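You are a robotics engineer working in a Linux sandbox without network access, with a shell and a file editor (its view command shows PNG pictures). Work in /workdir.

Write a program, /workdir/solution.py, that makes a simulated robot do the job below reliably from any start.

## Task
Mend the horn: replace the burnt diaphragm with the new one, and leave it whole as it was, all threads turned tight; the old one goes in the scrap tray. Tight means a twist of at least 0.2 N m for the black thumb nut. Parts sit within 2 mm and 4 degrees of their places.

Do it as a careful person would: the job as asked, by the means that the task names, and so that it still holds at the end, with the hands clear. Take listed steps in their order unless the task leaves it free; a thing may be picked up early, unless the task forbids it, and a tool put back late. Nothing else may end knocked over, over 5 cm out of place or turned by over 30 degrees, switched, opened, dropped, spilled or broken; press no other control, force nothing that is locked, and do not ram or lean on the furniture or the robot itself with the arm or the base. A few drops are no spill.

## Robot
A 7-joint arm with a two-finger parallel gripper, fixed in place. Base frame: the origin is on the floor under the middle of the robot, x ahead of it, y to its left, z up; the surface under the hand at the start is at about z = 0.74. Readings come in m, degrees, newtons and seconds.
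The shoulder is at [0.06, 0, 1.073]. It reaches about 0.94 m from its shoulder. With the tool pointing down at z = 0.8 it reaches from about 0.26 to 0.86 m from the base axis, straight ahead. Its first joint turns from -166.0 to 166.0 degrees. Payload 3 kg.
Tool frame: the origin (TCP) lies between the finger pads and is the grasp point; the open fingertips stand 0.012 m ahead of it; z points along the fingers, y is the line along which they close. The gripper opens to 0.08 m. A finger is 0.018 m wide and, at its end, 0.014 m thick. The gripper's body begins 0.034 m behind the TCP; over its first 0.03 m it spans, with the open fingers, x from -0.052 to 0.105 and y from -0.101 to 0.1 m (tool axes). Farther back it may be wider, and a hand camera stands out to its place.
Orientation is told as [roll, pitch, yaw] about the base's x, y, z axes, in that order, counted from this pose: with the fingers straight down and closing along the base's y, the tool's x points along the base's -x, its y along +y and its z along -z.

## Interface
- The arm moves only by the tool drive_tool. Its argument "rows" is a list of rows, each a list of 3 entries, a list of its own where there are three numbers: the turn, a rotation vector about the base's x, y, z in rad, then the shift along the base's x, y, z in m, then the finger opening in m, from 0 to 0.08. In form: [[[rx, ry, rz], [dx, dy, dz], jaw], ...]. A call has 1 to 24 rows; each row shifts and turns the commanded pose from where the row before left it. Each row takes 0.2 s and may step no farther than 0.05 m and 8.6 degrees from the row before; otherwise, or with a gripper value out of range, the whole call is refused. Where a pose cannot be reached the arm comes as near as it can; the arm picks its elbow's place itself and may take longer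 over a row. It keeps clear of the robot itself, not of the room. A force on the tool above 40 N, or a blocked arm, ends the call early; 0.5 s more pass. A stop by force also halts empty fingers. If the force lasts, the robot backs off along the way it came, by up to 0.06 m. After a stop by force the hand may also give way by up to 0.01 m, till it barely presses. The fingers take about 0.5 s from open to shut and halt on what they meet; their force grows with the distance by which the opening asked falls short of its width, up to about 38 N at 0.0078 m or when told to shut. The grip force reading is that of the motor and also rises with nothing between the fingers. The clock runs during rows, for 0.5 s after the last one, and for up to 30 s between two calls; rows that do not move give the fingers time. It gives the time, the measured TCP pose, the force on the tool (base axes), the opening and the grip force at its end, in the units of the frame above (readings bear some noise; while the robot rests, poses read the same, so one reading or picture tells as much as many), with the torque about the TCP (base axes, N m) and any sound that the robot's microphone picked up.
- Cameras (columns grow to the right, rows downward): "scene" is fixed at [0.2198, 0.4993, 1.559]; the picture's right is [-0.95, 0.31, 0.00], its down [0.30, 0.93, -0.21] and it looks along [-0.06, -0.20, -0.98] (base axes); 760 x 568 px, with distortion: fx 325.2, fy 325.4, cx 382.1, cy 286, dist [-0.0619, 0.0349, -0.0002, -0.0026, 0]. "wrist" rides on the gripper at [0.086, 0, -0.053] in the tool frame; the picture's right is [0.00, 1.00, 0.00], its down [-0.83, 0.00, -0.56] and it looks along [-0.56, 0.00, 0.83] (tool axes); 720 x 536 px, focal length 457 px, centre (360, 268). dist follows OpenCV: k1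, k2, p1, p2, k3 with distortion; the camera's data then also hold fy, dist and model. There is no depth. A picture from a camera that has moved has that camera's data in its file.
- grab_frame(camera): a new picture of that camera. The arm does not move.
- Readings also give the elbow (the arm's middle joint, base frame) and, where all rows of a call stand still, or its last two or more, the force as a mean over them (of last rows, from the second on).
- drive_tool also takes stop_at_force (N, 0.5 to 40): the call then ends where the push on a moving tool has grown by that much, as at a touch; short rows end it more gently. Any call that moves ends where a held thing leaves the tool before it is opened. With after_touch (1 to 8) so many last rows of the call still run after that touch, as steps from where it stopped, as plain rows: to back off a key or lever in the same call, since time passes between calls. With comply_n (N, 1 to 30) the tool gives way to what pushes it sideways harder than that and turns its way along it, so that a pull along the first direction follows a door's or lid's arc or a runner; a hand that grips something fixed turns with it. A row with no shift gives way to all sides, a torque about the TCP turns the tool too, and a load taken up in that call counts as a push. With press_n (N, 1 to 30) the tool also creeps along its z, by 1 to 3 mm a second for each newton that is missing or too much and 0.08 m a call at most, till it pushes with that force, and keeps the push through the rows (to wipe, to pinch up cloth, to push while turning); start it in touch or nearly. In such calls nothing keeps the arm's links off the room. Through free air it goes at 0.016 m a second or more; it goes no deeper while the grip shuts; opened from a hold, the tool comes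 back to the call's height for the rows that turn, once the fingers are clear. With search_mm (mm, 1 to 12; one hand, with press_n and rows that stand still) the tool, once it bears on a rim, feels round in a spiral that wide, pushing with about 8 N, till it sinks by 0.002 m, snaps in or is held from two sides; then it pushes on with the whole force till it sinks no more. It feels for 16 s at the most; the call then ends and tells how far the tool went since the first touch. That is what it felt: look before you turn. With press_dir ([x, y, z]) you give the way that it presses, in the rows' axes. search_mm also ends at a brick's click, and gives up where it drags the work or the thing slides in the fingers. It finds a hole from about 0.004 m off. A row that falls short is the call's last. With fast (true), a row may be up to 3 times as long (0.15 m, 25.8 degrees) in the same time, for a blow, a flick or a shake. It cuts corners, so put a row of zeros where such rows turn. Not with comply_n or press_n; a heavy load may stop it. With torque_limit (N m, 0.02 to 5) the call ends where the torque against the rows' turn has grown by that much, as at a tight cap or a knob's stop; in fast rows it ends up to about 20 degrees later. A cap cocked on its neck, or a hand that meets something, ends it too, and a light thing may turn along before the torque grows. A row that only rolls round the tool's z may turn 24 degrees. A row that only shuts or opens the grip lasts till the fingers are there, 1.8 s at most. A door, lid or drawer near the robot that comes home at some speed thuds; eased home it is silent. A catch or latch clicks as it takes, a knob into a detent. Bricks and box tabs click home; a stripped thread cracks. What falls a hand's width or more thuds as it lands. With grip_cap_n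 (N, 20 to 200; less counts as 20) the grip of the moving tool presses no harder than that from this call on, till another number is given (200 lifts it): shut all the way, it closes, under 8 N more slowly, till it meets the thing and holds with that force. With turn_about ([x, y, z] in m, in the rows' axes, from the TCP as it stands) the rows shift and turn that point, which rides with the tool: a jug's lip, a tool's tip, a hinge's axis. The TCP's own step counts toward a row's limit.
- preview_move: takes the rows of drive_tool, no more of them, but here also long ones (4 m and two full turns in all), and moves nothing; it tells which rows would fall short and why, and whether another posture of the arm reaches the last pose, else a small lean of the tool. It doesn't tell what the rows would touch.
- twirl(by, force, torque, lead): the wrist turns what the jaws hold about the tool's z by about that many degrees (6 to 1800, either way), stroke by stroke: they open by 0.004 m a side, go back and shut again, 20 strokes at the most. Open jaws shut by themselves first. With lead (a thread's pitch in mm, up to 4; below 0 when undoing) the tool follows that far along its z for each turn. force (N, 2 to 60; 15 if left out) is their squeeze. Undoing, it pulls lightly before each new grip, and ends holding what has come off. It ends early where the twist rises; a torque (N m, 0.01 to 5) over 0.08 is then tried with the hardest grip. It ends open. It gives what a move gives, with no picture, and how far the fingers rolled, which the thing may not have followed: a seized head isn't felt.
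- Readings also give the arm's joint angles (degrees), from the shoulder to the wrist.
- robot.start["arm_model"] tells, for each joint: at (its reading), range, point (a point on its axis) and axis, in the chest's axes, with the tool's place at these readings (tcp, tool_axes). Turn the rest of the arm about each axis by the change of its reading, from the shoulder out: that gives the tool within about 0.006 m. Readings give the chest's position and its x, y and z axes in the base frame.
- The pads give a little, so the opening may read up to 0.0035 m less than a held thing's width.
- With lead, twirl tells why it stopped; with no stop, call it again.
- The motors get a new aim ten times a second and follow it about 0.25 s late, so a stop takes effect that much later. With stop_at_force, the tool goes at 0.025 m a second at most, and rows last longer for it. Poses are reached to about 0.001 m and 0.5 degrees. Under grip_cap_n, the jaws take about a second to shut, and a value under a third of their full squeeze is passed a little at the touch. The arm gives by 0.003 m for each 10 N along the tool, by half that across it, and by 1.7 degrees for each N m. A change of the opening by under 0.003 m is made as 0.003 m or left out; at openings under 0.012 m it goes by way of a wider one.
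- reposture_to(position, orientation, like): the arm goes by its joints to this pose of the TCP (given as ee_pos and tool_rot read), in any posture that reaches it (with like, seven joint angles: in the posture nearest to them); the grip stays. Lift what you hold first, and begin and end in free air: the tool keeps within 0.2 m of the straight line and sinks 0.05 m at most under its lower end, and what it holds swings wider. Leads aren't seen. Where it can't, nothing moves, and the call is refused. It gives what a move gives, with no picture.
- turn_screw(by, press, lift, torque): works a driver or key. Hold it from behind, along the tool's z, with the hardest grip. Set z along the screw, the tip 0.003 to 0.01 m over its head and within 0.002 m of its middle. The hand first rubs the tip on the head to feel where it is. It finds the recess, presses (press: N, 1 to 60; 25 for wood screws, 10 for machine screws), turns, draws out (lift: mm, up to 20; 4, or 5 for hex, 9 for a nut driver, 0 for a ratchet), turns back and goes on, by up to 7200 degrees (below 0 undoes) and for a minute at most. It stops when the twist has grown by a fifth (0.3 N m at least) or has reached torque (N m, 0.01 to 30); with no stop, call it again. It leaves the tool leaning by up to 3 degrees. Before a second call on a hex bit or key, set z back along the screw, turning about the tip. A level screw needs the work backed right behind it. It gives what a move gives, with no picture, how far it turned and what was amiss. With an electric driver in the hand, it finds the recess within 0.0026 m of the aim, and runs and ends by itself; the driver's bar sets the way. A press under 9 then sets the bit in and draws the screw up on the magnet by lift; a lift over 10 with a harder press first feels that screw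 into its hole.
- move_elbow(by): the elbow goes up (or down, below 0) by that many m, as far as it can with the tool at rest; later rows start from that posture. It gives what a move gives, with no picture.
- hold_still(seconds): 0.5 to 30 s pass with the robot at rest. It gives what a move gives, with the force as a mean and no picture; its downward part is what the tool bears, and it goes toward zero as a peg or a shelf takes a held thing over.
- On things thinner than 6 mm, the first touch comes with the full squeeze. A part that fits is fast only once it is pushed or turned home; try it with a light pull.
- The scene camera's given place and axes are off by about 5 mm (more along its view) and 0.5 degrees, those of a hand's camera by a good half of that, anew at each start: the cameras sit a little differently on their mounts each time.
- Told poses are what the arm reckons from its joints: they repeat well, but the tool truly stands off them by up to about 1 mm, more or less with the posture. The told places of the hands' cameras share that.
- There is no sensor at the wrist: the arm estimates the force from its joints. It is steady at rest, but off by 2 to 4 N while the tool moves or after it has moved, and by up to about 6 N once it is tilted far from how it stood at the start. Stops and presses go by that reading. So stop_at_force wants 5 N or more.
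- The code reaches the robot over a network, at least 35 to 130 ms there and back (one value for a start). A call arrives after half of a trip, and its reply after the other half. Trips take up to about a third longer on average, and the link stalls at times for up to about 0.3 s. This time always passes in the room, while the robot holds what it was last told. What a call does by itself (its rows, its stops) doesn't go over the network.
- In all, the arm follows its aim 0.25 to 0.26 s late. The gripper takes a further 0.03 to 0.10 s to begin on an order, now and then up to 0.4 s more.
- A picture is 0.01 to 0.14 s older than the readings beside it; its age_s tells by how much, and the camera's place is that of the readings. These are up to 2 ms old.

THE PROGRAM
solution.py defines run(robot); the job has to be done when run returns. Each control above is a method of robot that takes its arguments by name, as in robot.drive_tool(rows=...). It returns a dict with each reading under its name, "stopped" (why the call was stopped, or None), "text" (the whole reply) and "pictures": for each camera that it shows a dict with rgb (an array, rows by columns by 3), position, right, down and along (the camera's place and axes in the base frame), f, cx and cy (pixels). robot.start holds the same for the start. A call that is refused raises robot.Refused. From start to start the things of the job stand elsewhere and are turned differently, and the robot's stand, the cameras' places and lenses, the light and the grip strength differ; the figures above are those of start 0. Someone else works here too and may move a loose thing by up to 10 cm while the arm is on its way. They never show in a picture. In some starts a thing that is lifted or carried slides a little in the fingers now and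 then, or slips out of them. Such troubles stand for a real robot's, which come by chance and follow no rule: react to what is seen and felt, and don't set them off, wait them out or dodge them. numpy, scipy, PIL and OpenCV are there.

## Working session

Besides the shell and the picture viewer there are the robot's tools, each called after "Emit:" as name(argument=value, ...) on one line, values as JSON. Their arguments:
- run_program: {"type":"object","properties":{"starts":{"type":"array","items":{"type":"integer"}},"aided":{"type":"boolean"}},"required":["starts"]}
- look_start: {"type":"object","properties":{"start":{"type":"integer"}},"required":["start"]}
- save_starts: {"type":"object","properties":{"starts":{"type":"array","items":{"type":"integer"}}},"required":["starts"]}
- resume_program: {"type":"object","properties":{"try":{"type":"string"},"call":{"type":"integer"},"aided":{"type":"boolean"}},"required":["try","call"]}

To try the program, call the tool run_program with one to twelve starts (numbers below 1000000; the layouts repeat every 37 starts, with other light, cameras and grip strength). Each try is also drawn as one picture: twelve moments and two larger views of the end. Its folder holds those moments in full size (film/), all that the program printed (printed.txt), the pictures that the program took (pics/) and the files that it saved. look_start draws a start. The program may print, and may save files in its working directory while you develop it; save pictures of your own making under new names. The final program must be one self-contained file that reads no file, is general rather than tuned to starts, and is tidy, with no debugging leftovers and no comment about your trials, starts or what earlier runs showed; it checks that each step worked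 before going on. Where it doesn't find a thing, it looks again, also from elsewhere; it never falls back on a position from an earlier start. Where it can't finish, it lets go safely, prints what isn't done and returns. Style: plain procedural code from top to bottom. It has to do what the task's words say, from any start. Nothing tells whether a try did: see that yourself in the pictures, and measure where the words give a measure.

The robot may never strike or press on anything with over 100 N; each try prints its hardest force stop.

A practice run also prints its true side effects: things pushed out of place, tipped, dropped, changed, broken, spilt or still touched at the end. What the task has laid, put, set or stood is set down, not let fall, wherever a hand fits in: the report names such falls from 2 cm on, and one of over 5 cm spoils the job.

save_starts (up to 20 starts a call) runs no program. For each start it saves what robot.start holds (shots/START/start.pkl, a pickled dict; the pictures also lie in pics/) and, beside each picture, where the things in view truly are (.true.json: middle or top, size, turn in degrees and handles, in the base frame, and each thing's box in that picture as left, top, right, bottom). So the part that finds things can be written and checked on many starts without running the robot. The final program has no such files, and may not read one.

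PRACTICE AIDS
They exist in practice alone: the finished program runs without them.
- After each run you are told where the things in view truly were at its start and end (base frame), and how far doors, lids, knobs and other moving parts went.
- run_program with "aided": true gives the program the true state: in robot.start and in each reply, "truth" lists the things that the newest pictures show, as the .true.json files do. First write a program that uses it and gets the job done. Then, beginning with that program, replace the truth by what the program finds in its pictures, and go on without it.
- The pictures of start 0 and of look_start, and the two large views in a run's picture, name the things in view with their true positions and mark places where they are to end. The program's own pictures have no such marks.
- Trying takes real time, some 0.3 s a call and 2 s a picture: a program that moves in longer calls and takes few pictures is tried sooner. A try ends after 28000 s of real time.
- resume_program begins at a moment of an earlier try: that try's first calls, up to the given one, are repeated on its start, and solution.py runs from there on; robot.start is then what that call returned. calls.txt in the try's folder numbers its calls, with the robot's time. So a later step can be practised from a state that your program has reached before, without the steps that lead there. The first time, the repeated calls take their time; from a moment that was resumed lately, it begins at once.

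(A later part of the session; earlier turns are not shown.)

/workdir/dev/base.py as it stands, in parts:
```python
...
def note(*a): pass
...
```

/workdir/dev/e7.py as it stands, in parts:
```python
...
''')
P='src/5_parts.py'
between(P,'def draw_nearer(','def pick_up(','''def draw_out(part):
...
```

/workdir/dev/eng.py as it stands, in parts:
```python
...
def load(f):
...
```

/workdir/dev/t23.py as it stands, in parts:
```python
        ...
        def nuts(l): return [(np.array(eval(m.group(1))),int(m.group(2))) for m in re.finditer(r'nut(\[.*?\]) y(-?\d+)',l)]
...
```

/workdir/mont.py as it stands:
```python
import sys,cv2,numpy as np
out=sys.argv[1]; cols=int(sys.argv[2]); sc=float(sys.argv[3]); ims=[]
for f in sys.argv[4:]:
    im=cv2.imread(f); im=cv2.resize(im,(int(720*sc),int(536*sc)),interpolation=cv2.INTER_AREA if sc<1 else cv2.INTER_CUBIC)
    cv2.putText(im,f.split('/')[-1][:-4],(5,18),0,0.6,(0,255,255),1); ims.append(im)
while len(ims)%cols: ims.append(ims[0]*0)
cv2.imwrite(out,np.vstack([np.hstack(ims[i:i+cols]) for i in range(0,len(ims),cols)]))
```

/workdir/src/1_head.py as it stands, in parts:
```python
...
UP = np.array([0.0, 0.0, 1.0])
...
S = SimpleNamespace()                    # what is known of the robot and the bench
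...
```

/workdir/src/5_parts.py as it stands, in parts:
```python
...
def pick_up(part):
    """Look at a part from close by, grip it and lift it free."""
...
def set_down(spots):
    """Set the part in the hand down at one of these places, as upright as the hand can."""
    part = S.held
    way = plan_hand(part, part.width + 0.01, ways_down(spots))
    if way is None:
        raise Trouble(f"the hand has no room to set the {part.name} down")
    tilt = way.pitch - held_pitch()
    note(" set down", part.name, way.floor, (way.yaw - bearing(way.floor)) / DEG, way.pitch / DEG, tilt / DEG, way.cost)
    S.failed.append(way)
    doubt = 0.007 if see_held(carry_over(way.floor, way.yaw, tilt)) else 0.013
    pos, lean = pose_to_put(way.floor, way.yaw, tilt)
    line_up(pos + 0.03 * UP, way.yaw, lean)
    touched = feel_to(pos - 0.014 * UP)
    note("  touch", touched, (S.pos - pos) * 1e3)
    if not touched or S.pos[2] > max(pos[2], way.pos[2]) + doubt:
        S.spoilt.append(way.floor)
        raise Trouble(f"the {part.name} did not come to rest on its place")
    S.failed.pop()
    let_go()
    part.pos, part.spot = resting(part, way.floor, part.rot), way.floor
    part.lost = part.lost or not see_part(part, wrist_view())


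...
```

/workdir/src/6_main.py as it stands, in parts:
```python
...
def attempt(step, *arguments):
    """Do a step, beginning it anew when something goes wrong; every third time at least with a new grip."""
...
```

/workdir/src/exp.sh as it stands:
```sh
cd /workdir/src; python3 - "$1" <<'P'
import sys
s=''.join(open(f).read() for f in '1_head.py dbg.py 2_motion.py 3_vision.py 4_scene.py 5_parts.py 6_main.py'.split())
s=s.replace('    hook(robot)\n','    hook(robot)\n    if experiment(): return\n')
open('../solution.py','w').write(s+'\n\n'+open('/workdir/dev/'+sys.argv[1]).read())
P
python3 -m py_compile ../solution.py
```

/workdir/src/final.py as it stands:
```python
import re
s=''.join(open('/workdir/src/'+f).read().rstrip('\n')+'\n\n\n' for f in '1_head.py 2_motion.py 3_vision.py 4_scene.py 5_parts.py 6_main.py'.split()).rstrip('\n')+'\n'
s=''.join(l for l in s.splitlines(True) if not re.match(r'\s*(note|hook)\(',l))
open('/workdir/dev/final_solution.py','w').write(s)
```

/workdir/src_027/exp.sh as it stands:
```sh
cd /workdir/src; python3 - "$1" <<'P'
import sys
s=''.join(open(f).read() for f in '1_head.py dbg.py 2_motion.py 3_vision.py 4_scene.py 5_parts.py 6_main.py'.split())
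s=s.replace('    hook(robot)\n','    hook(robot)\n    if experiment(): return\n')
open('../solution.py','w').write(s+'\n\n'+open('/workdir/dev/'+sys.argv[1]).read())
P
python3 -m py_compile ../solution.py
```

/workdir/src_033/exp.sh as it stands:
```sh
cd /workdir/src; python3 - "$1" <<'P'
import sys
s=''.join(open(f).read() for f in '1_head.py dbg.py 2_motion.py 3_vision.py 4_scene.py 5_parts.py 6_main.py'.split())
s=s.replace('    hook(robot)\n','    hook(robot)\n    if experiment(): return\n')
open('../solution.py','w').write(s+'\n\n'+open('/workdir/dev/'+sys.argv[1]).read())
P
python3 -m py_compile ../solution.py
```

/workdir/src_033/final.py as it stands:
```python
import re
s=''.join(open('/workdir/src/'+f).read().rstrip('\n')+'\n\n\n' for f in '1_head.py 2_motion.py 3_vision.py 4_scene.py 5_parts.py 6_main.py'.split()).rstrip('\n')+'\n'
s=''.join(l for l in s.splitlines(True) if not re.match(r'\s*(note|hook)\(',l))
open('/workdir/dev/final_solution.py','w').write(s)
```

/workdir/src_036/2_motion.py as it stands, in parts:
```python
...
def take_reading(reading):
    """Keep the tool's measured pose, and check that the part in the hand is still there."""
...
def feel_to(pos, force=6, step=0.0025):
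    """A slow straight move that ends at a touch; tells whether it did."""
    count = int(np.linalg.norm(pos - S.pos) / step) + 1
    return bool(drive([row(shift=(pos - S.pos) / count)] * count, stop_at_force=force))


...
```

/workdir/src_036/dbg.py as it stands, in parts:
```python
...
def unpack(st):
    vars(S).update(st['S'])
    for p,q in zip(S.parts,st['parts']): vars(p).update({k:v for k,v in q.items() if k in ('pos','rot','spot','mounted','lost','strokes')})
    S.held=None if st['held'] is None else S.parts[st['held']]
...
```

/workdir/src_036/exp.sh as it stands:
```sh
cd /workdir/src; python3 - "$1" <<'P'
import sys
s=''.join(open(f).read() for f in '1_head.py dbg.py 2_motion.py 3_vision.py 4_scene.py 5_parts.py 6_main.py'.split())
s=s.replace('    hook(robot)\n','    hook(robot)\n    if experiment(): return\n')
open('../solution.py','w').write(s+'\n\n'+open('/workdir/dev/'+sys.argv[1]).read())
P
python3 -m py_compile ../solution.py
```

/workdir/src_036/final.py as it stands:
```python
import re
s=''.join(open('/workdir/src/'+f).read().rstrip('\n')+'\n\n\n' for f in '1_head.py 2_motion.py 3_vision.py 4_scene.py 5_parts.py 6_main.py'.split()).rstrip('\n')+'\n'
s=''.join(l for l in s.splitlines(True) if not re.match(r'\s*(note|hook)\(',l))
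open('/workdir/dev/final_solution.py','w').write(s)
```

```bash
cd /workdir; python3 - <<'E'
import sys; sys.path.insert(0,'dev')
s=open('src/5_parts.py').read()
a='    touched = feel_to(pos - 0.014 * UP)\n'
assert a in s
s=s.replace(a,'    touched = feel_to(pos + 0.006 * UP) or feel_to(pos - 0.014 * UP, step=0.001)\n')
open('src/5_parts.py','w').write(s)
E
for s in 237 240; do grep -A1 "^==" runs/043_start$s/log.txt | grep -v "^--" | paste - - | sed -n 4,8p; done
cat > dev/x12.py <<'E'
def experiment():
    unpack(pickle.load(open('/workdir/runs/043_start237/state_CALL.pkl','rb'))); S.jaw=S.robot.start['gripper_width']; take_reading(S.robot.start)
    nut=S.nuts[1]; old=(nut.pos.copy(),nut.spot.copy())
    pick_up(nut); set_down([(0.0,S.cover.spot+[0.02,0.01,0])]); nut.pos,nut.spot=old
    note('== moved nut', S.cover.spot, old[0])
    for st in [(lift_cover,),(scrap,S.old),(mount,S.new),(mount,S.cover),(put_on,S.nuts[1])]:
        note('== step',st[0].__name__); attempt(*st)
    return True
E
```

```text
== undo nut 3 353.6	 state call 198
== lift the cover off 493.8	 state call 272
== scrap the burnt diaphragm 527.2	 state call 295
== seat the new diaphragm 576.9	 state call 326
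== put the cover back 669.1	 state call 382
== undo nut 3 326.6	 state call 165
== lift the cover off 466.5	 state call 233
== scrap the burnt diaphragm 504.1	 state call 259
== seat the new diaphragm 553.1	 state call 288
== put the cover back 590.4	 state call 313
```

```bash
cd /workdir; sed -i 's/state_CALL/state_272/' dev/x12.py; sh src/exp.sh x12.py; sed -n 270,275p runs/043_start237/calls.txt
```

```text
270 492.6 s drive_tool
271 493.8 s drive_tool
272 493.9 s grab_frame
273 495.7 s drive_tool
274 498.5 s drive_tool
275 499.5 s drive_tool
```

Emit:
resume_program(try="043_start237", call=272)

```text
start 237: the program ran to its end; ended at 1075 s after 346 calls; force stops 0; side effects: none; picture: runs/045_start237/film.png
truly, at the start (base frame, m): horn driver middle [0.59, 0.536, 0.801], turned -1.0 degrees; diaphragm middle [0.753, 0.473, 0.749], turned 18.0 degrees; driver cover middle [0.59, 0.536, 0.854], turned -1.0 degrees; black thumb nut middle [0.591, 0.582, 0.862], turned -1.0 degrees; black thumb nut middle [0.549, 0.514, 0.862], turned -1.0 degrees; black thumb nut middle [0.629, 0.512, 0.862], turned -1.0 degrees; scrap tray top [0.38, 0.55, 0.744], turned 0.0 degrees; scrap tray middle [0.38, 0.55, 0.752], turned 0.0 degrees
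truly, at the end (base frame, m): horn driver middle [0.589, 0.536, 0.801], turned -1.0 degrees; driver cover middle [0.589, 0.537, 0.854], turned -2.0 degrees; black thumb nut middle [0.562, 0.34, 0.748], turned 32.0 degrees; black thumb nut middle [0.549, 0.514, 0.862], turned -136.0 degrees; black thumb nut middle [0.266, 0.448, 0.748], turned 141.0 degrees; burnt diaphragm middle [0.381, 0.551, 0.753], turned 154.0 degrees; scrap tray top [0.38, 0.55, 0.744], turned 0.0 degrees; scrap tray middle [0.38, 0.55, 0.752], turned 0.0 degrees; horn driver leaflet middle [0.475, 0.771, 0.873], turned -1.0 degrees
Setback: the cover did not come to rest on its place.
```

```bash
cd /workdir; grep -E "^==|TROUBLE| pick| set down|  see |touch|lying" runs/045_start237/log.txt | cut -c1-170 | grep -v "lying" | head -60
```

```text
 pick thumb nut [0.3424, 0.4275, 0.7402] [0.0, 0.0, 1.0] -20 0 0.01799
  see thumb nut 0.7693 99 [0.3428, 0.427, 0.7403] True
 set down thumb nut [0.4742, 0.3934, 0.7402] 0 0 0 0.00442
  touch True [0.1533, -0.2526, 0.1605]
  see thumb nut 0.7676 99 [0.4738, 0.3926, 0.7402] True
== moved nut [0.4542, 0.3834, 0.7402] [0.3424, 0.4275, 0.7402]
== step lift_cover
 pick cover [0.5897, 0.5354, 0.8322] [0.0, 0.0, 1.0] 40 0 0.622
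  see cover 0.7639 405 [0.5899, 0.5359, 0.8323] True
 set down cover [0.4542, 0.3874, 0.7402] 0 -0.1 0 -4.742
  touch True [0.0607, 0.6381, 15.9385]
 TROUBLE the cover did not come to rest on its place
  first touch [0.4616, 0.2267, -0.1234]
  see thumb nut 0.8457 101 [0.5619, 0.3391, 0.7403] True
  see thumb nut 0.02714 100 [0.3439, 0.4319, 0.7402] False
  see thumb nut 0.8684 100 [0.2664, 0.4474, 0.7403] True
  see new diaphragm 0.9022 218 [0.7535, 0.4722, 0.7399] True
 pick thumb nut [0.4739, 0.3926, 0.7402] [0.0, 0.0, 1.0] 30 0 0.01047
  see thumb nut 0.115 99 [0.4737, 0.3731, 0.7402] True
 pick thumb nut [0.423, 0.4667, 0.7402] [0.0, 0.0, 1.0] 50 0 0.3054
  see thumb nut 0.7371 99 [0.4236, 0.4667, 0.7404] True
 set down thumb nut [0.3422, 0.4274, 0.7402] 50 0.1 0 -4.591
  touch True [-0.8199, -0.0352, 0.2428]
  see thumb nut 0.6619 99 [0.3425, 0.4279, 0.7403] True
 pick cover [0.5901, 0.5358, 0.8322] [0.0, 0.0, 1.0] 40 0 0.6251
  see cover 0.7705 409 [0.5901, 0.5358, 0.8323] True
 set down cover [0.2182, 0.5314, 0.7402] 0 0 0 -3.59
  touch True [0.498, -0.0039, 0.3898]
  see cover 0.8189 397 [0.2183, 0.5317, 0.7403] True
== step scrap
 pick burnt diaphragm [0.5901, 0.5359, 0.8322] [0.0, 0.0, 1.0] 40 10 1.34
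  see burnt diaphragm 0.9527 209 [0.5902, 0.5365, 0.8318] True
 set down burnt diaphragm [0.3811, 0.5499, 0.7442] 180 10.3 0 2
  touch True [0.3319, -0.1927, 0.1106]
  see burnt diaphragm 0.95 209 [0.3815, 0.5499, 0.7439] True
== step mount
 pick new diaphragm [0.7535, 0.4722, 0.7399] [0.0, 0.0, 1.0] 30 -16 0.7657
  see new diaphragm 0.8439 214 [0.7535, 0.4726, 0.7399] True
 set down new diaphragm [0.6782, 0.3674, 0.7402] 60 -15.9 0 -4.78
  touch True [0.1271, 0.0448, 0.0858]
  see new diaphragm 0.8625 214 [0.6766, 0.3677, 0.7401] True
 pick new diaphragm [0.6766, 0.3677, 0.7401] [0.0, 0.0, 1.0] 10 0 4.278e-05
  see new diaphragm 0.8742 212 [0.6766, 0.3678, 0.7398] True
  first touch [0.8219, 0.5635, -0.3893]
== step mount
 pick cover [0.2183, 0.5317, 0.7403] [0.0, 0.0, 1.0] 10 0 0
  see cover 0.866 406 [0.2186, 0.5317, 0.7404] True
  first touch [0.2174, 0.334, 0.1877]
== step put_on
 pick thumb nut [0.3425, 0.4279, 0.7403] [0.0, 0.0, 1.0] -20 0 0.01744
  see thumb nut 0.7579 99 [0.3426, 0.4282, 0.7403] True
  first touch [0.792, 0.0, -0.0302]
```

```bash
cd /workdir; for d in $(grep -l -E "FAULT|slipped" runs/0*/log.txt | xargs -n1 dirname); do echo "$d F=$(grep -c FAULT $d/log.txt) nutF=$(grep -c 'FAULT thumb' $d/log.txt) slip=$(grep -c 'TROUBLE.*slipped' $d/log.txt) nf=$(grep -c 'TROUBLE.*not found' $d/log.txt) :: $(tail -1 $d/printed.txt | cut -c1-70)"; done; ls runs/043_start237; cat dev/t29.py | head -30
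```

```text
runs/017_start13 F=0 nutF=0 slip=2 nf=0 :: Not done: tighten nut 2; tighten nut 3.
runs/017_start28 F=0 nutF=0 slip=1 nf=0 :: The horn is mended.
runs/024_start101 F=2 nutF=2 slip=2 nf=1 :: Not done: tighten nut 2; tighten nut 3; see that the burnt diaphragm i
runs/024_start102 F=5 nutF=2 slip=5 nf=0 :: The horn is mended.
runs/024_start103 F=3 nutF=3 slip=3 nf=0 :: The horn is mended.
runs/024_start104 F=5 nutF=5 slip=5 nf=0 :: The horn is mended.
runs/028_start176 F=15 nutF=0 slip=0 nf=0 :: The horn is mended.
runs/028_start201 F=16 nutF=0 slip=0 nf=0 :: The horn is mended.
runs/028_start202 F=22 nutF=0 slip=1 nf=0 :: The horn is mended.
runs/028_start203 F=16 nutF=0 slip=0 nf=0 :: The horn is mended.
runs/032_start217 F=0 nutF=0 slip=1 nf=0 :: The horn is mended.
runs/033_start219 F=2 nutF=1 slip=2 nf=8 :: Not done: lift the cover off; scrap the burnt diaphragm; seat the new 
runs/033_start220 F=5 nutF=2 slip=5 nf=0 :: The horn is mended.
runs/033_start221 F=3 nutF=2 slip=4 nf=0 :: The horn is mended.
runs/033_start222 F=5 nutF=1 slip=5 nf=0 :: The horn is mended.
runs/033_start223 F=5 nutF=3 slip=5 nf=0 :: The horn is mended.
runs/033_start224 F=1 nutF=0 slip=1 nf=0 :: The hand could not be taken clear.
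calls.txt
film
film.png
log.txt
pics
pics.pkl
printed.txt
solution.py
state_0.pkl
state_121.pkl
state_198.pkl
state_272.pkl
state_295.pkl
state_30.pkl
state_326.pkl
state_382.pkl
state_401.pkl
state_485.pkl
state_568.pkl
state_645.pkl
exec(open('/workdir/dev/base.py').read())
import re
for f in sorted(glob.glob('/workdir/runs/03[1237]*/log.txt')):
    m=re.search(r'== lift the cover off.*\n state call (\d+)',open(f).read())
    if not m: continue
    st=pickle.load(open(f.replace('log.txt','state_%s.pkl'%m.group(1)),'rb')); init(); vars(S).update(st['S'])
    for p,q in zip(S.parts,st['parts']): vars(p).update({k:v for k,v in q.items() if k in ('pos','rot','spot','mounted','lost')})
    sp=free_spots(S.cover); a=sp[0]; S.spoilt=[a[1]]; b=free_spots(S.cover)[0]
    print(f[14:26],'first %.1f'%a[0],'reserved off %.3f'%apart(a[1],S.cover.spot),'second %.2f at %.2f'%(b[0],apart(a[1],b[1])),[bool(parked(p)) for p in S.nuts+[S.new]])
```

```bash
cd /workdir; rm -rf src_046; cp -r src src_046; python3 src/final.py && cp dev/final_solution.py solution.py; python3 dev/lint.py dev/final_solution.py; python3 -m py_compile solution.py; awk 'length>120' solution.py | wc -l; grep -n -E "note\(|hook\(|pickle|open\(" solution.py; wc -l solution.py; md5sum solution.py
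```

```text
unused top ['run']
S stored never read []
0
1548 solution.py
f745a81594a0e701015741376e355e52  solution.py
```

Emit:
run_program(starts=[243,244,245,246,247,248,249,250,251,252,253,254])

```text
start 243: the program ran to its end; ended at 1185 s after 611 calls; force stops 1, the hardest at 40 N; side effects: none; picture: runs/046_start243/film.png
truly, at the start (base frame, m): horn driver middle [0.436, 0.336, 0.801], turned 4.0 degrees; diaphragm middle [0.537, 0.493, 0.749], turned 136.0 degrees; driver cover middle [0.436, 0.336, 0.854], turned 4.0 degrees; black thumb nut middle [0.433, 0.382, 0.862], turned 4.0 degrees; black thumb nut middle [0.398, 0.311, 0.862], turned 4.0 degrees; black thumb nut middle [0.477, 0.316, 0.862], turned 4.0 degrees; scrap tray top [0.23, 0.5, 0.744], turned 0.0 degrees
truly, at the end (base frame, m): horn driver middle [0.436, 0.337, 0.801], turned 4.0 degrees; driver cover middle [0.437, 0.337, 0.854], turned 4.0 degrees; black thumb nut middle [0.433, 0.383, 0.862], turned -8.0 degrees; black thumb nut middle [0.398, 0.311, 0.862], turned 170.0 degrees; black thumb nut middle [0.478, 0.317, 0.862], turned 155.0 degrees; burnt diaphragm middle [0.23, 0.501, 0.753], turned 24.0 degrees; scrap tray top [0.23, 0.5, 0.744], turned 0.0 degrees; scrap tray middle [0.23, 0.5, 0.752], turned 0.0 degrees; blue plug middle [-0.026, 0.489, 0.747], turned 0.0 degrees; blue lead middle [-0.05, 0.364, 0.743]; test speaker middle [-0.05, 0.635, 0.786], turned 0.0 degrees
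The horn is mended.

start 244: the program ran to its end; ended at 315 s after 182 calls; force stops 0; side effects: none; picture: runs/046_start244/film.png
truly, at the start (base frame, m): horn driver middle [0.545, 0.592, 0.801], turned -21.0 degrees; diaphragm middle [0.737, 0.517, 0.749], turned -8.0 degrees; driver cover middle [0.545, 0.592, 0.854], turned -21.0 degrees; black thumb nut middle [0.562, 0.635, 0.862], turned -21.0 degrees; black thumb nut middle [0.5, 0.584, 0.862], turned -21.0 degrees; black thumb nut middle [0.574, 0.556, 0.862], turned -21.0 degrees; scrap tray top [0.28, 0.65, 0.744], turned 0.0 degrees; blue lead middle [0.0, 0.514, 0.743]; blue plug middle [0.024, 0.638, 0.747], turned 0.0 degrees; blue plug middle [-0.024, 0.638, 0.747], turned 0.0 degrees; yellow plug middle [-0.107, 0.638, 0.747], turned 0.0 degrees; test speaker middle [0.0, 0.785, 0.786], turned 0.0 degrees
truly, at the end (base frame, m): horn driver middle [0.545, 0.592, 0.801], turned -21.0 degrees; diaphragm middle [0.737, 0.517, 0.749], turned -8.0 degrees; driver cover middle [0.545, 0.592, 0.854], turned -21.0 degrees; black thumb nut middle [0.562, 0.635, 0.862], turned -21.0 degrees; black thumb nut middle [0.5, 0.584, 0.862], turned -21.0 degrees; black thumb nut middle [0.574, 0.556, 0.862], turned -21.0 degrees; scrap tray top [0.28, 0.65, 0.744], turned 0.0 degrees
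Setback: the horn was not found.
Setback: the horn was not found.
Setback: the horn was not found.
Setback: the horn was not found.
Setback: the horn was not found.
Setback: the horn was not found.
Setback: the horn was not found.
Setback: the horn was not found.
Setback: the horn was not found.
Not done: look the bench over; undo nut 1; undo nut 2; undo nut 3; lift the cover off; scrap the burnt diaphragm; seat the new diaphragm; put the cover back; tighten nut 1; tighten nut 2; tighten nut 3; see that the burnt diaphragm is still in the tray.

start 245: the program ran to its end; ended at 1417 s after 681 calls; force stops 0; side effects: none; picture: runs/046_start245/film.png
truly, at the start (base frame, m): horn driver middle [0.496, 0.588, 0.801], turned -34.0 degrees; diaphragm middle [0.72, 0.503, 0.749], turned 0.0 degrees; driver cover middle [0.496, 0.588, 0.854], turned -34.0 degrees; black thumb nut middle [0.521, 0.627, 0.862], turned -34.0 degrees; black thumb nut middle [0.45, 0.591, 0.862], turned -34.0 degrees; black thumb nut middle [0.516, 0.547, 0.862], turned -34.0 degrees; scrap tray top [0.28, 0.65, 0.744], turned 0.0 degrees; blue lead middle [0.0, 0.514, 0.743]; blue plug middle [-0.024, 0.639, 0.747], turned 0.0 degrees; blue plug middle [0.024, 0.638, 0.747], turned 0.0 degrees; yellow plug middle [-0.106, 0.639, 0.747], turned 0.0 degrees; test speaker middle [0.0, 0.785, 0.786], turned 0.0 degrees
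truly, at the end (base frame, m): horn driver middle [0.497, 0.587, 0.801], turned -35.0 degrees; driver cover middle [0.497, 0.587, 0.854], turned -35.0 degrees; black thumb nut middle [0.523, 0.625, 0.862], turned -68.0 degrees; black thumb nut middle [0.451, 0.591, 0.862], turned 126.0 degrees; black thumb nut middle [0.516, 0.546, 0.862], turned 110.0 degrees; burnt diaphragm middle [0.28, 0.652, 0.753], turned 155.0 degrees; scrap tray top [0.28, 0.65, 0.744], turned 0.0 degrees; scrap tray middle [0.28, 0.65, 0.752], turned 0.0 degrees; blue plug middle [0.024, 0.638, 0.747], turned 0.0 degrees; blue lead middle [0.0, 0.514, 0.743]; blue plug middle [-0.024, 0.639, 0.747], turned 0.0 degrees; horn driver leaflet middle [0.457, 0.864, 0.873], turned 1.0 degrees; test speaker middle [0.0, 0.785, 0.786], turned 0.0 degrees
The horn is mended.

start 246: the program ran to its end; ended at 1211 s after 609 calls; force stops 0; side effects: none; picture: runs/046_start246/film.png
truly, at the start (base frame, m): horn driver middle [0.441, 0.627, 0.801], turned 40.0 degrees; diaphragm middle [0.679, 0.505, 0.749], turned 46.0 degrees; driver cover middle [0.441, 0.627, 0.854], turned 40.0 degrees; black thumb nut middle [0.411, 0.662, 0.862], turned 40.0 degrees; black thumb nut middle [0.425, 0.584, 0.862], turned 40.0 degrees; black thumb nut middle [0.486, 0.635, 0.862], turned 40.0 degrees; scrap tray top [0.23, 0.65, 0.744], turned 0.0 degrees
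truly, at the end (base frame, m): horn driver middle [0.441, 0.626, 0.801], turned 39.0 degrees; driver cover middle [0.441, 0.627, 0.854], turned 39.0 degrees; black thumb nut middle [0.412, 0.662, 0.862], turned 157.0 degrees; black thumb nut middle [0.424, 0.583, 0.862], turned -139.0 degrees; black thumb nut middle [0.486, 0.634, 0.862], turned -175.0 degrees; burnt diaphragm middle [0.231, 0.651, 0.753], turned 27.0 degrees; scrap tray top [0.23, 0.65, 0.744], turned 0.0 degrees; scrap tray middle [0.23, 0.65, 0.752], turned 0.0 degrees; blue plug middle [-0.026, 0.639, 0.747], turned 0.0 degrees; blue lead middle [-0.05, 0.514, 0.743]; test speaker middle [-0.05, 0.785, 0.786], turned 0.0 degrees
The horn is mended.

start 247: the program ran to its end; ended at 1284 s after 621 calls; force stops 0; side effects: none; picture: runs/046_start247/film.png
truly, at the start (base frame, m): horn driver middle [0.397, 0.62, 0.801], turned 21.0 degrees; diaphragm middle [0.611, 0.582, 0.749], turned 111.0 degrees; driver cover middle [0.397, 0.62, 0.854], turned 21.0 degrees; black thumb nut middle [0.381, 0.663, 0.862], turned 21.0 degrees; black thumb nut middle [0.369, 0.584, 0.862], turned 21.0 degrees; black thumb nut middle [0.443, 0.613, 0.862], turned 21.0 degrees; scrap tray top [0.18, 0.7, 0.744], turned 0.0 degrees
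truly, at the end (base frame, m): horn driver middle [0.398, 0.618, 0.801], turned 20.0 degrees; driver cover middle [0.398, 0.617, 0.854], turned 20.0 degrees; black thumb nut middle [0.382, 0.661, 0.862], turned 157.0 degrees; black thumb nut middle [0.368, 0.582, 0.862], turned 164.0 degrees; black thumb nut middle [0.443, 0.61, 0.862], turned 139.0 degrees; burnt diaphragm middle [0.181, 0.701, 0.753], turned 20.0 degrees; scrap tray top [0.18, 0.7, 0.744], turned 0.0 degrees; scrap tray middle [0.18, 0.7, 0.752], turned 0.0 degrees; blue plug middle [-0.076, 0.689, 0.747], turned 0.0 degrees; blue lead middle [-0.1, 0.564, 0.743]; blue plug middle [-0.124, 0.689, 0.747], turned 0.0 degrees; test speaker middle [-0.1, 0.835, 0.786], turned 0.0 degrees
The horn is mended.

start 248: the program ran to its end; ended at 1192 s after 586 calls; force stops 0; side effects: none; picture: runs/046_start248/film.png
truly, at the start (base frame, m): horn driver middle [0.487, 0.498, 0.801], turned -20.0 degrees; diaphragm middle [0.678, 0.351, 0.749], turned -73.0 degrees; driver cover middle [0.487, 0.498, 0.854], turned -20.0 degrees; black thumb nut middle [0.503, 0.541, 0.862], turned -20.0 degrees; black thumb nut middle [0.442, 0.49, 0.862], turned -20.0 degrees; black thumb nut middle [0.517, 0.463, 0.862], turned -20.0 degrees; scrap tray top [0.28, 0.55, 0.744], turned 0.0 degrees
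truly, at the end (base frame, m): horn driver middle [0.487, 0.498, 0.801], turned -20.0 degrees; driver cover middle [0.488, 0.498, 0.854], turned -20.0 degrees; black thumb nut middle [0.503, 0.541, 0.862], turned -9.0 degrees; black thumb nut middle [0.442, 0.49, 0.862], turned 140.0 degrees; black thumb nut middle [0.517, 0.463, 0.862], turned 134.0 degrees; burnt diaphragm middle [0.279, 0.552, 0.753], turned -20.0 degrees; scrap tray top [0.28, 0.55, 0.744], turned 0.0 degrees; scrap tray middle [0.28, 0.55, 0.752], turned 0.0 degrees; blue plug middle [0.024, 0.538, 0.747], turned 0.0 degrees; blue lead middle [0.0, 0.414, 0.743]; test speaker middle [0.0, 0.685, 0.786], turned 0.0 degrees
The horn is mended.

start 249: the program ran to its end; ended at 1398 s after 651 calls; force stops 0; side effects: none; picture: runs/046_start249/film.png
truly, at the start (base frame, m): horn driver middle [0.493, 0.515, 0.801], turned -20.0 degrees; diaphragm middle [0.509, 0.344, 0.749], turned 101.0 degrees; driver cover middle [0.493, 0.515, 0.854], turned -20.0 degrees; black thumb nut middle [0.508, 0.559, 0.862], turned -20.0 degrees; black thumb nut middle [0.448, 0.507, 0.862], turned -20.0 degrees; black thumb nut middle [0.522, 0.48, 0.862], turned -20.0 degrees; scrap tray top [0.18, 0.55, 0.744], turned 0.0 degrees; blue lead middle [-0.1, 0.414, 0.743]; blue plug middle [-0.076, 0.539, 0.747], turned 0.0 degrees; blue plug middle [-0.124, 0.539, 0.747], turned 0.0 degrees; yellow plug middle [-0.206, 0.539, 0.747], turned 0.0 degrees; scrap tray middle [0.18, 0.55, 0.752], turned 0.0 degrees; test speaker middle [-0.1, 0.685, 0.786], turned 0.0 degrees
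truly, at the end (base frame, m): horn driver middle [0.494, 0.513, 0.801], turned -21.0 degrees; driver cover middle [0.495, 0.512, 0.854], turned -21.0 degrees; black thumb nut middle [0.511, 0.555, 0.862], turned -9.0 degrees; black thumb nut middle [0.449, 0.506, 0.862], turned 123.0 degrees; black thumb nut middle [0.523, 0.477, 0.862], turned 126.0 degrees; burnt diaphragm middle [0.182, 0.549, 0.753], turned -22.0 degrees; scrap tray top [0.18, 0.55, 0.744], turned 0.0 degrees; scrap tray middle [0.18, 0.55, 0.752], turned 0.0 degrees; blue plug middle [-0.076, 0.539, 0.747], turned 0.0 degrees; blue lead middle [-0.1, 0.414, 0.743]; blue plug middle [-0.124, 0.539, 0.747], turned 0.0 degrees; test speaker middle [-0.1, 0.685, 0.786], turned 0.0 degrees
The horn is mended.

start 250: the program ran to its end; ended at 1535 s after 706 calls; force stops 0; side effects: none; picture: runs/046_start250/film.png
truly, at the start (base frame, m): horn driver middle [0.557, 0.574, 0.801], turned -1.0 degrees; diaphragm middle [0.8, 0.455, 0.749], turned 36.0 degrees; driver cover middle [0.557, 0.574, 0.854], turned -1.0 degrees; black thumb nut middle [0.558, 0.62, 0.862], turned -1.0 degrees; black thumb nut middle [0.517, 0.552, 0.862], turned -1.0 degrees; black thumb nut middle [0.596, 0.55, 0.862], turned -1.0 degrees; scrap tray top [0.33, 0.6, 0.744], turned 0.0 degrees; blue lead middle [0.05, 0.464, 0.743]; scrap tray middle [0.33, 0.6, 0.752], turned 0.0 degrees; blue plug middle [0.074, 0.588, 0.747], turned 0.0 degrees
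truly, at the end (base frame, m): horn driver middle [0.554, 0.573, 0.801], turned 0.0 degrees; driver cover middle [0.555, 0.572, 0.854], turned 0.0 degrees; black thumb nut middle [0.554, 0.619, 0.862], turned -177.0 degrees; black thumb nut middle [0.514, 0.55, 0.862], turned 150.0 degrees; black thumb nut middle [0.594, 0.55, 0.862], turned -118.0 degrees; burnt diaphragm middle [0.33, 0.6, 0.753], turned -24.0 degrees; scrap tray top [0.33, 0.6, 0.744], turned 0.0 degrees; scrap tray middle [0.33, 0.6, 0.752], turned 0.0 degrees; blue plug middle [0.074, 0.588, 0.747], turned 0.0 degrees; blue lead middle [0.05, 0.464, 0.743]; test speaker middle [0.05, 0.735, 0.786], turned 0.0 degrees
Setback: the thumb nut slipped out of the fingers.
The horn is mended.

start 251: the program ran to its end; ended at 1379 s after 669 calls; force stops 0; side effects: none; picture: runs/046_start251/film.png
truly, at the start (base frame, m): horn driver middle [0.542, 0.561, 0.801], turned -32.0 degrees; diaphragm middle [0.724, 0.516, 0.749], turned 66.0 degrees; driver cover middle [0.542, 0.561, 0.854], turned -32.0 degrees; black thumb nut middle [0.567, 0.6, 0.862], turned -32.0 degrees; black thumb nut middle [0.497, 0.563, 0.862], turned -32.0 degrees; black thumb nut middle [0.564, 0.521, 0.862], turned -32.0 degrees; scrap tray top [0.33, 0.65, 0.744], turned 0.0 degrees; blue lead middle [0.05, 0.514, 0.743]; yellow plug middle [-0.056, 0.639, 0.747], turned 0.0 degrees; blue plug middle [0.026, 0.638, 0.747], turned 0.0 degrees; blue plug middle [0.074, 0.638, 0.747], turned 0.0 degrees; test speaker middle [0.05, 0.785, 0.786], turned 0.0 degrees
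truly, at the end (base frame, m): horn driver middle [0.542, 0.56, 0.801], turned -32.0 degrees; driver cover middle [0.543, 0.56, 0.854], turned -33.0 degrees; black thumb nut middle [0.567, 0.599, 0.862], turned 109.0 degrees; black thumb nut middle [0.496, 0.562, 0.862], turned 113.0 degrees; black thumb nut middle [0.564, 0.519, 0.862], turned 112.0 degrees; burnt diaphragm middle [0.331, 0.651, 0.753], turned 156.0 degrees; scrap tray top [0.33, 0.65, 0.744], turned 0.0 degrees; scrap tray middle [0.33, 0.65, 0.752], turned 0.0 degrees; blue plug middle [0.074, 0.638, 0.747], turned 0.0 degrees; blue lead middle [0.05, 0.514, 0.743]; blue plug middle [0.026, 0.638, 0.747], turned 0.0 degrees; test speaker middle [0.05, 0.785, 0.786], turned 0.0 degrees; horn driver leaflet middle [0.512, 0.866, 0.873], turned 4.0 degrees
The horn is mended.

start 252: the program ran to its end; ended at 1221 s after 622 calls; force stops 0; side effects: none; picture: runs/046_start252/film.png
truly, at the start (base frame, m): horn driver middle [0.507, 0.569, 0.801], turned -2.0 degrees; diaphragm middle [0.415, 0.391, 0.749], turned -33.0 degrees; driver cover middle [0.507, 0.569, 0.854], turned -2.0 degrees; black thumb nut middle [0.509, 0.615, 0.862], turned -2.0 degrees; black thumb nut middle [0.466, 0.547, 0.862], turned -2.0 degrees; black thumb nut middle [0.546, 0.544, 0.862], turned -2.0 degrees; scrap tray top [0.23, 0.6, 0.744], turned 0.0 degrees; scrap tray middle [0.23, 0.6, 0.752], turned 0.0 degrees
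truly, at the end (base frame, m): horn driver middle [0.507, 0.569, 0.801], turned -2.0 degrees; driver cover middle [0.507, 0.568, 0.854], turned -2.0 degrees; black thumb nut middle [0.508, 0.615, 0.862], turned -155.0 degrees; black thumb nut middle [0.466, 0.547, 0.862], turned 161.0 degrees; black thumb nut middle [0.546, 0.544, 0.862], turned -161.0 degrees; burnt diaphragm middle [0.23, 0.602, 0.753], turned -30.0 degrees; scrap tray top [0.23, 0.6, 0.744], turned 0.0 degrees; scrap tray middle [0.23, 0.6, 0.752], turned 0.0 degrees; blue plug middle [-0.026, 0.588, 0.747], turned 0.0 degrees; blue lead middle [-0.05, 0.464, 0.743]; horn driver leaflet middle [0.385, 0.839, 0.873], turned 3.0 degrees; test speaker middle [-0.05, 0.735, 0.786], turned 0.0 degrees
The horn is mended.

start 253: the program ran to its end; ended at 1625 s after 816 calls; force stops 0; side effects: none; picture: runs/046_start253/film.png
truly, at the start (base frame, m): horn driver middle [0.438, 0.646, 0.801], turned 18.0 degrees; diaphragm middle [0.63, 0.62, 0.749], turned -179.0 degrees; driver cover middle [0.438, 0.646, 0.854], turned 18.0 degrees; black thumb nut middle [0.425, 0.69, 0.862], turned 18.0 degrees; black thumb nut middle [0.407, 0.612, 0.862], turned 18.0 degrees; black thumb nut middle [0.483, 0.636, 0.862], turned 18.0 degrees; scrap tray top [0.18, 0.7, 0.744], turned 0.0 degrees
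truly, at the end (base frame, m): horn driver middle [0.438, 0.647, 0.801], turned 18.0 degrees; driver cover middle [0.438, 0.647, 0.854], turned 18.0 degrees; black thumb nut middle [0.424, 0.691, 0.862], turned 165.0 degrees; black thumb nut middle [0.407, 0.613, 0.862], turned 7.0 degrees; burnt diaphragm middle [0.181, 0.702, 0.753], turned 158.0 degrees; scrap tray top [0.18, 0.7, 0.744], turned 0.0 degrees; scrap tray middle [0.18, 0.7, 0.752], turned 0.0 degrees; blue plug middle [-0.076, 0.689, 0.747], turned 0.0 degrees; horn driver leaflet middle [0.295, 0.925, 0.873], turned 11.0 degrees; blue lead middle [-0.1, 0.564, 0.743]; blue plug middle [-0.124, 0.689, 0.747], turned 0.0 degrees; test speaker middle [-0.1, 0.835, 0.786], turned 0.0 degrees
Setback: the new diaphragm slipped out of the fingers.
The horn is mended.

start 254: the program ran to its end; ended at 1249 s after 615 calls; force stops 0; side effects: none; picture: runs/046_start254/film.png
truly, at the start (base frame, m): horn driver middle [0.666, 0.044, 0.801], turned -26.0 degrees; diaphragm middle [0.748, -0.151, 0.749], turned -36.0 degrees; driver cover middle [0.666, 0.044, 0.854], turned -26.0 degrees; black thumb nut middle [0.686, 0.086, 0.862], turned -26.0 degrees; black thumb nut middle [0.62, 0.042, 0.862], turned -26.0 degrees; black thumb nut middle [0.691, 0.006, 0.862], turned -26.0 degrees; scrap tray top [0.552, 0.226, 0.744], turned -45.0 degrees; blue plug middle [0.362, 0.4, 0.747], turned -45.0 degrees; blue lead middle [0.257, 0.328, 0.743]; blue plug middle [0.328, 0.433, 0.747], turned -45.0 degrees; test speaker middle [0.449, 0.52, 0.786], turned -45.0 degrees; scrap tray middle [0.552, 0.226, 0.752], turned -45.0 degrees; yellow plug middle [0.27, 0.491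, 0.747], turned -45.0 degrees
truly, at the end (base frame, m): horn driver middle [0.668, 0.041, 0.801], turned -28.0 degrees; driver cover middle [0.669, 0.041, 0.854], turned -28.0 degrees; black thumb nut middle [0.69, 0.081, 0.862], turned 157.0 degrees; black thumb nut middle [0.622, 0.039, 0.862], turned 109.0 degrees; black thumb nut middle [0.692, 0.002, 0.862], turned 120.0 degrees; burnt diaphragm middle [0.552, 0.228, 0.753], turned -127.0 degrees; scrap tray top [0.552, 0.226, 0.744], turned -45.0 degrees; scrap tray middle [0.552, 0.226, 0.752], turned -45.0 degrees; horn driver leaflet middle [0.773, 0.279, 0.873], turned -44.0 degrees; blue plug middle [0.362, 0.4, 0.747], turned -45.0 degrees; blue lead middle [0.257, 0.328, 0.743]; blue plug middle [0.328, 0.433, 0.747], turned -45.0 degrees; test speaker middle [0.449, 0.52, 0.786], turned -45.0 degrees
The horn is mended.
```

View /workdir/runs/046_start253/film.png

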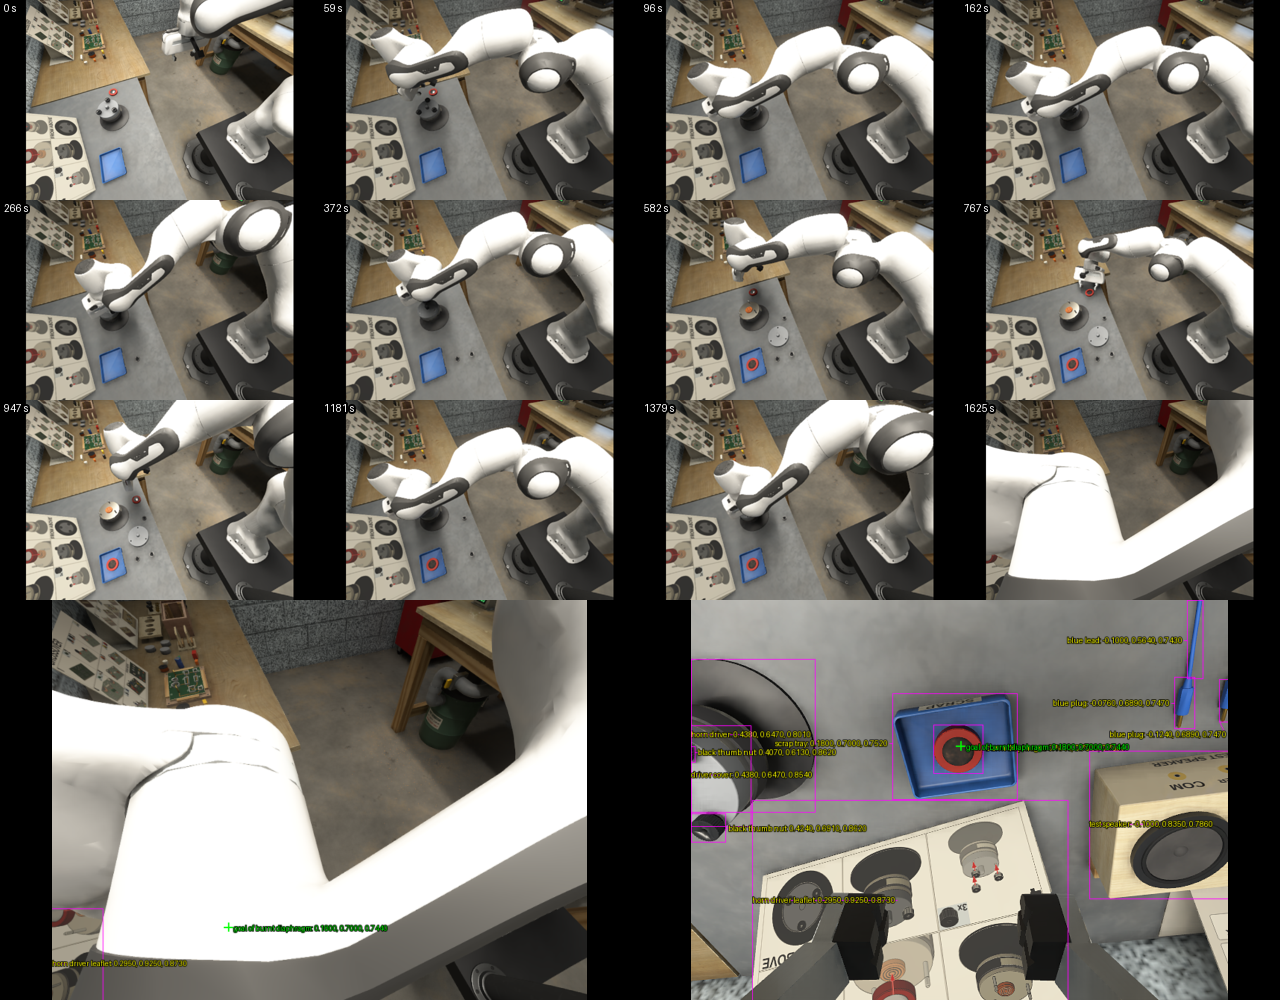

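```bash
cd /workdir; ls runs/046_start244/pics | head -24; cat dev/mont.py; cat dev/common.py
```

```text
000_scene.json
000_scene.png
000_wrist.json
000_wrist.png
004_wrist.json
004_wrist.png
006_wrist.json
006_wrist.png
009_wrist.json
009_wrist.png
011_wrist.json
011_wrist.png
014_wrist.json
014_wrist.png
016_wrist.json
016_wrist.png
019_wrist.json
019_wrist.png
021_wrist.json
021_wrist.png
032_wrist.json
032_wrist.png
034_wrist.json
034_wrist.png
import cv2,numpy as np,sys
d='/workdir/runs/'+sys.argv[1]+'/pics/'
ims=[]
for n in sys.argv[2:]:
    im=cv2.imread(d+'%s_wrist.png'%n); im=(255*(im/255)**0.7).astype('u1'); im=cv2.resize(im,None,fx=.6,fy=.6); cv2.putText(im,n,(5,20),0,.6,(0,255,255),2); ims.append(im)
while len(ims)%3: ims.append(ims[0]*0)
cv2.imwrite('/workdir/view/a.png',np.vstack([np.hstack(ims[i:i+3]) for i in range(0,len(ims),3)]))
import pickle,json,sys,time,glob
exec(open('/workdir/src/1_head.py').read()); exec(open('/workdir/src/3_vision.py').read())
np.set_printoptions(precision=4,suppress=True,linewidth=200)
def note(*a): print(*a)
def loadpic(f):
    p=json.load(open(f[:-4]+'.json')); p['rgb']=cv2.imread(f)[:,:,::-1].copy(); return p
def wview(f,width=0.08,cam=np.zeros(6),ee=None):
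    p=loadpic(f); v=make_view(p)
    A=np.array([[0,1,0],[-0.8263,0,-0.5633],[-0.5633,0,0.8263]]).T
    S.axes=v.axes@A.T; S.pos=v.eye-S.axes@CAMERA; S.width=width; S.camera=cam
    if ee: S.pos=np.array(ee[0]); S.axes=Rotation.from_euler('xyz',ee[1],degrees=True).as_matrix()@DOWN
    S.robot=SimpleNamespace(grab_frame=lambda camera:{'pictures':{'wrist':p}})
    v=wrist_view(); v.rgb=p['rgb']; v.name=f; v.tool=(S.pos,S.axes); return v
def draw(v,items,sc=1,gamma=0.7):
    im=(255*(v.rgb[:,:,::-1]/255)**gamma*(0.6+0.4*v.clear[...,None])).astype('u1'); im=cv2.resize(im,None,fx=sc,fy=sc,interpolation=cv2.INTER_CUBIC)
    for shape,p,r in items:
        P,_=outline(shape,(v.eye-p)@r)
        for u,w in project(v,p+P@r.T): cv2.circle(im,(int(round((u+.5)*sc-.5)),int(round((w+.5)*sc-.5))),0 if sc<2 else 1,(0,255,0),-1)
    return im
def tile(ims,cols,name):
    ims=list(ims)
    while len(ims)%cols: ims.append(ims[0]*0)
    cv2.imwrite('/workdir/view/'+name,np.vstack([np.hstack(ims[i:i+cols]) for i in range(0,len(ims),cols)]))
```

```bash
cd /workdir; L=$(ls runs/046_start253/pics | grep wrist.png | sort -n | tail -3 | cut -d_ -f1 | tr '\n' ' '); python3 dev/mont.py 046_start253 $L; cp view/a.png view/b.png; python3 dev/mont.py 046_start244 004 006 009 011 014 016; python3 -c "
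import cv2,numpy as np
cv2.imwrite('view/a.png',np.vstack([cv2.imread('view/a.png'),cv2.imread('view/b.png')]))"
```

```text
(no output)
```

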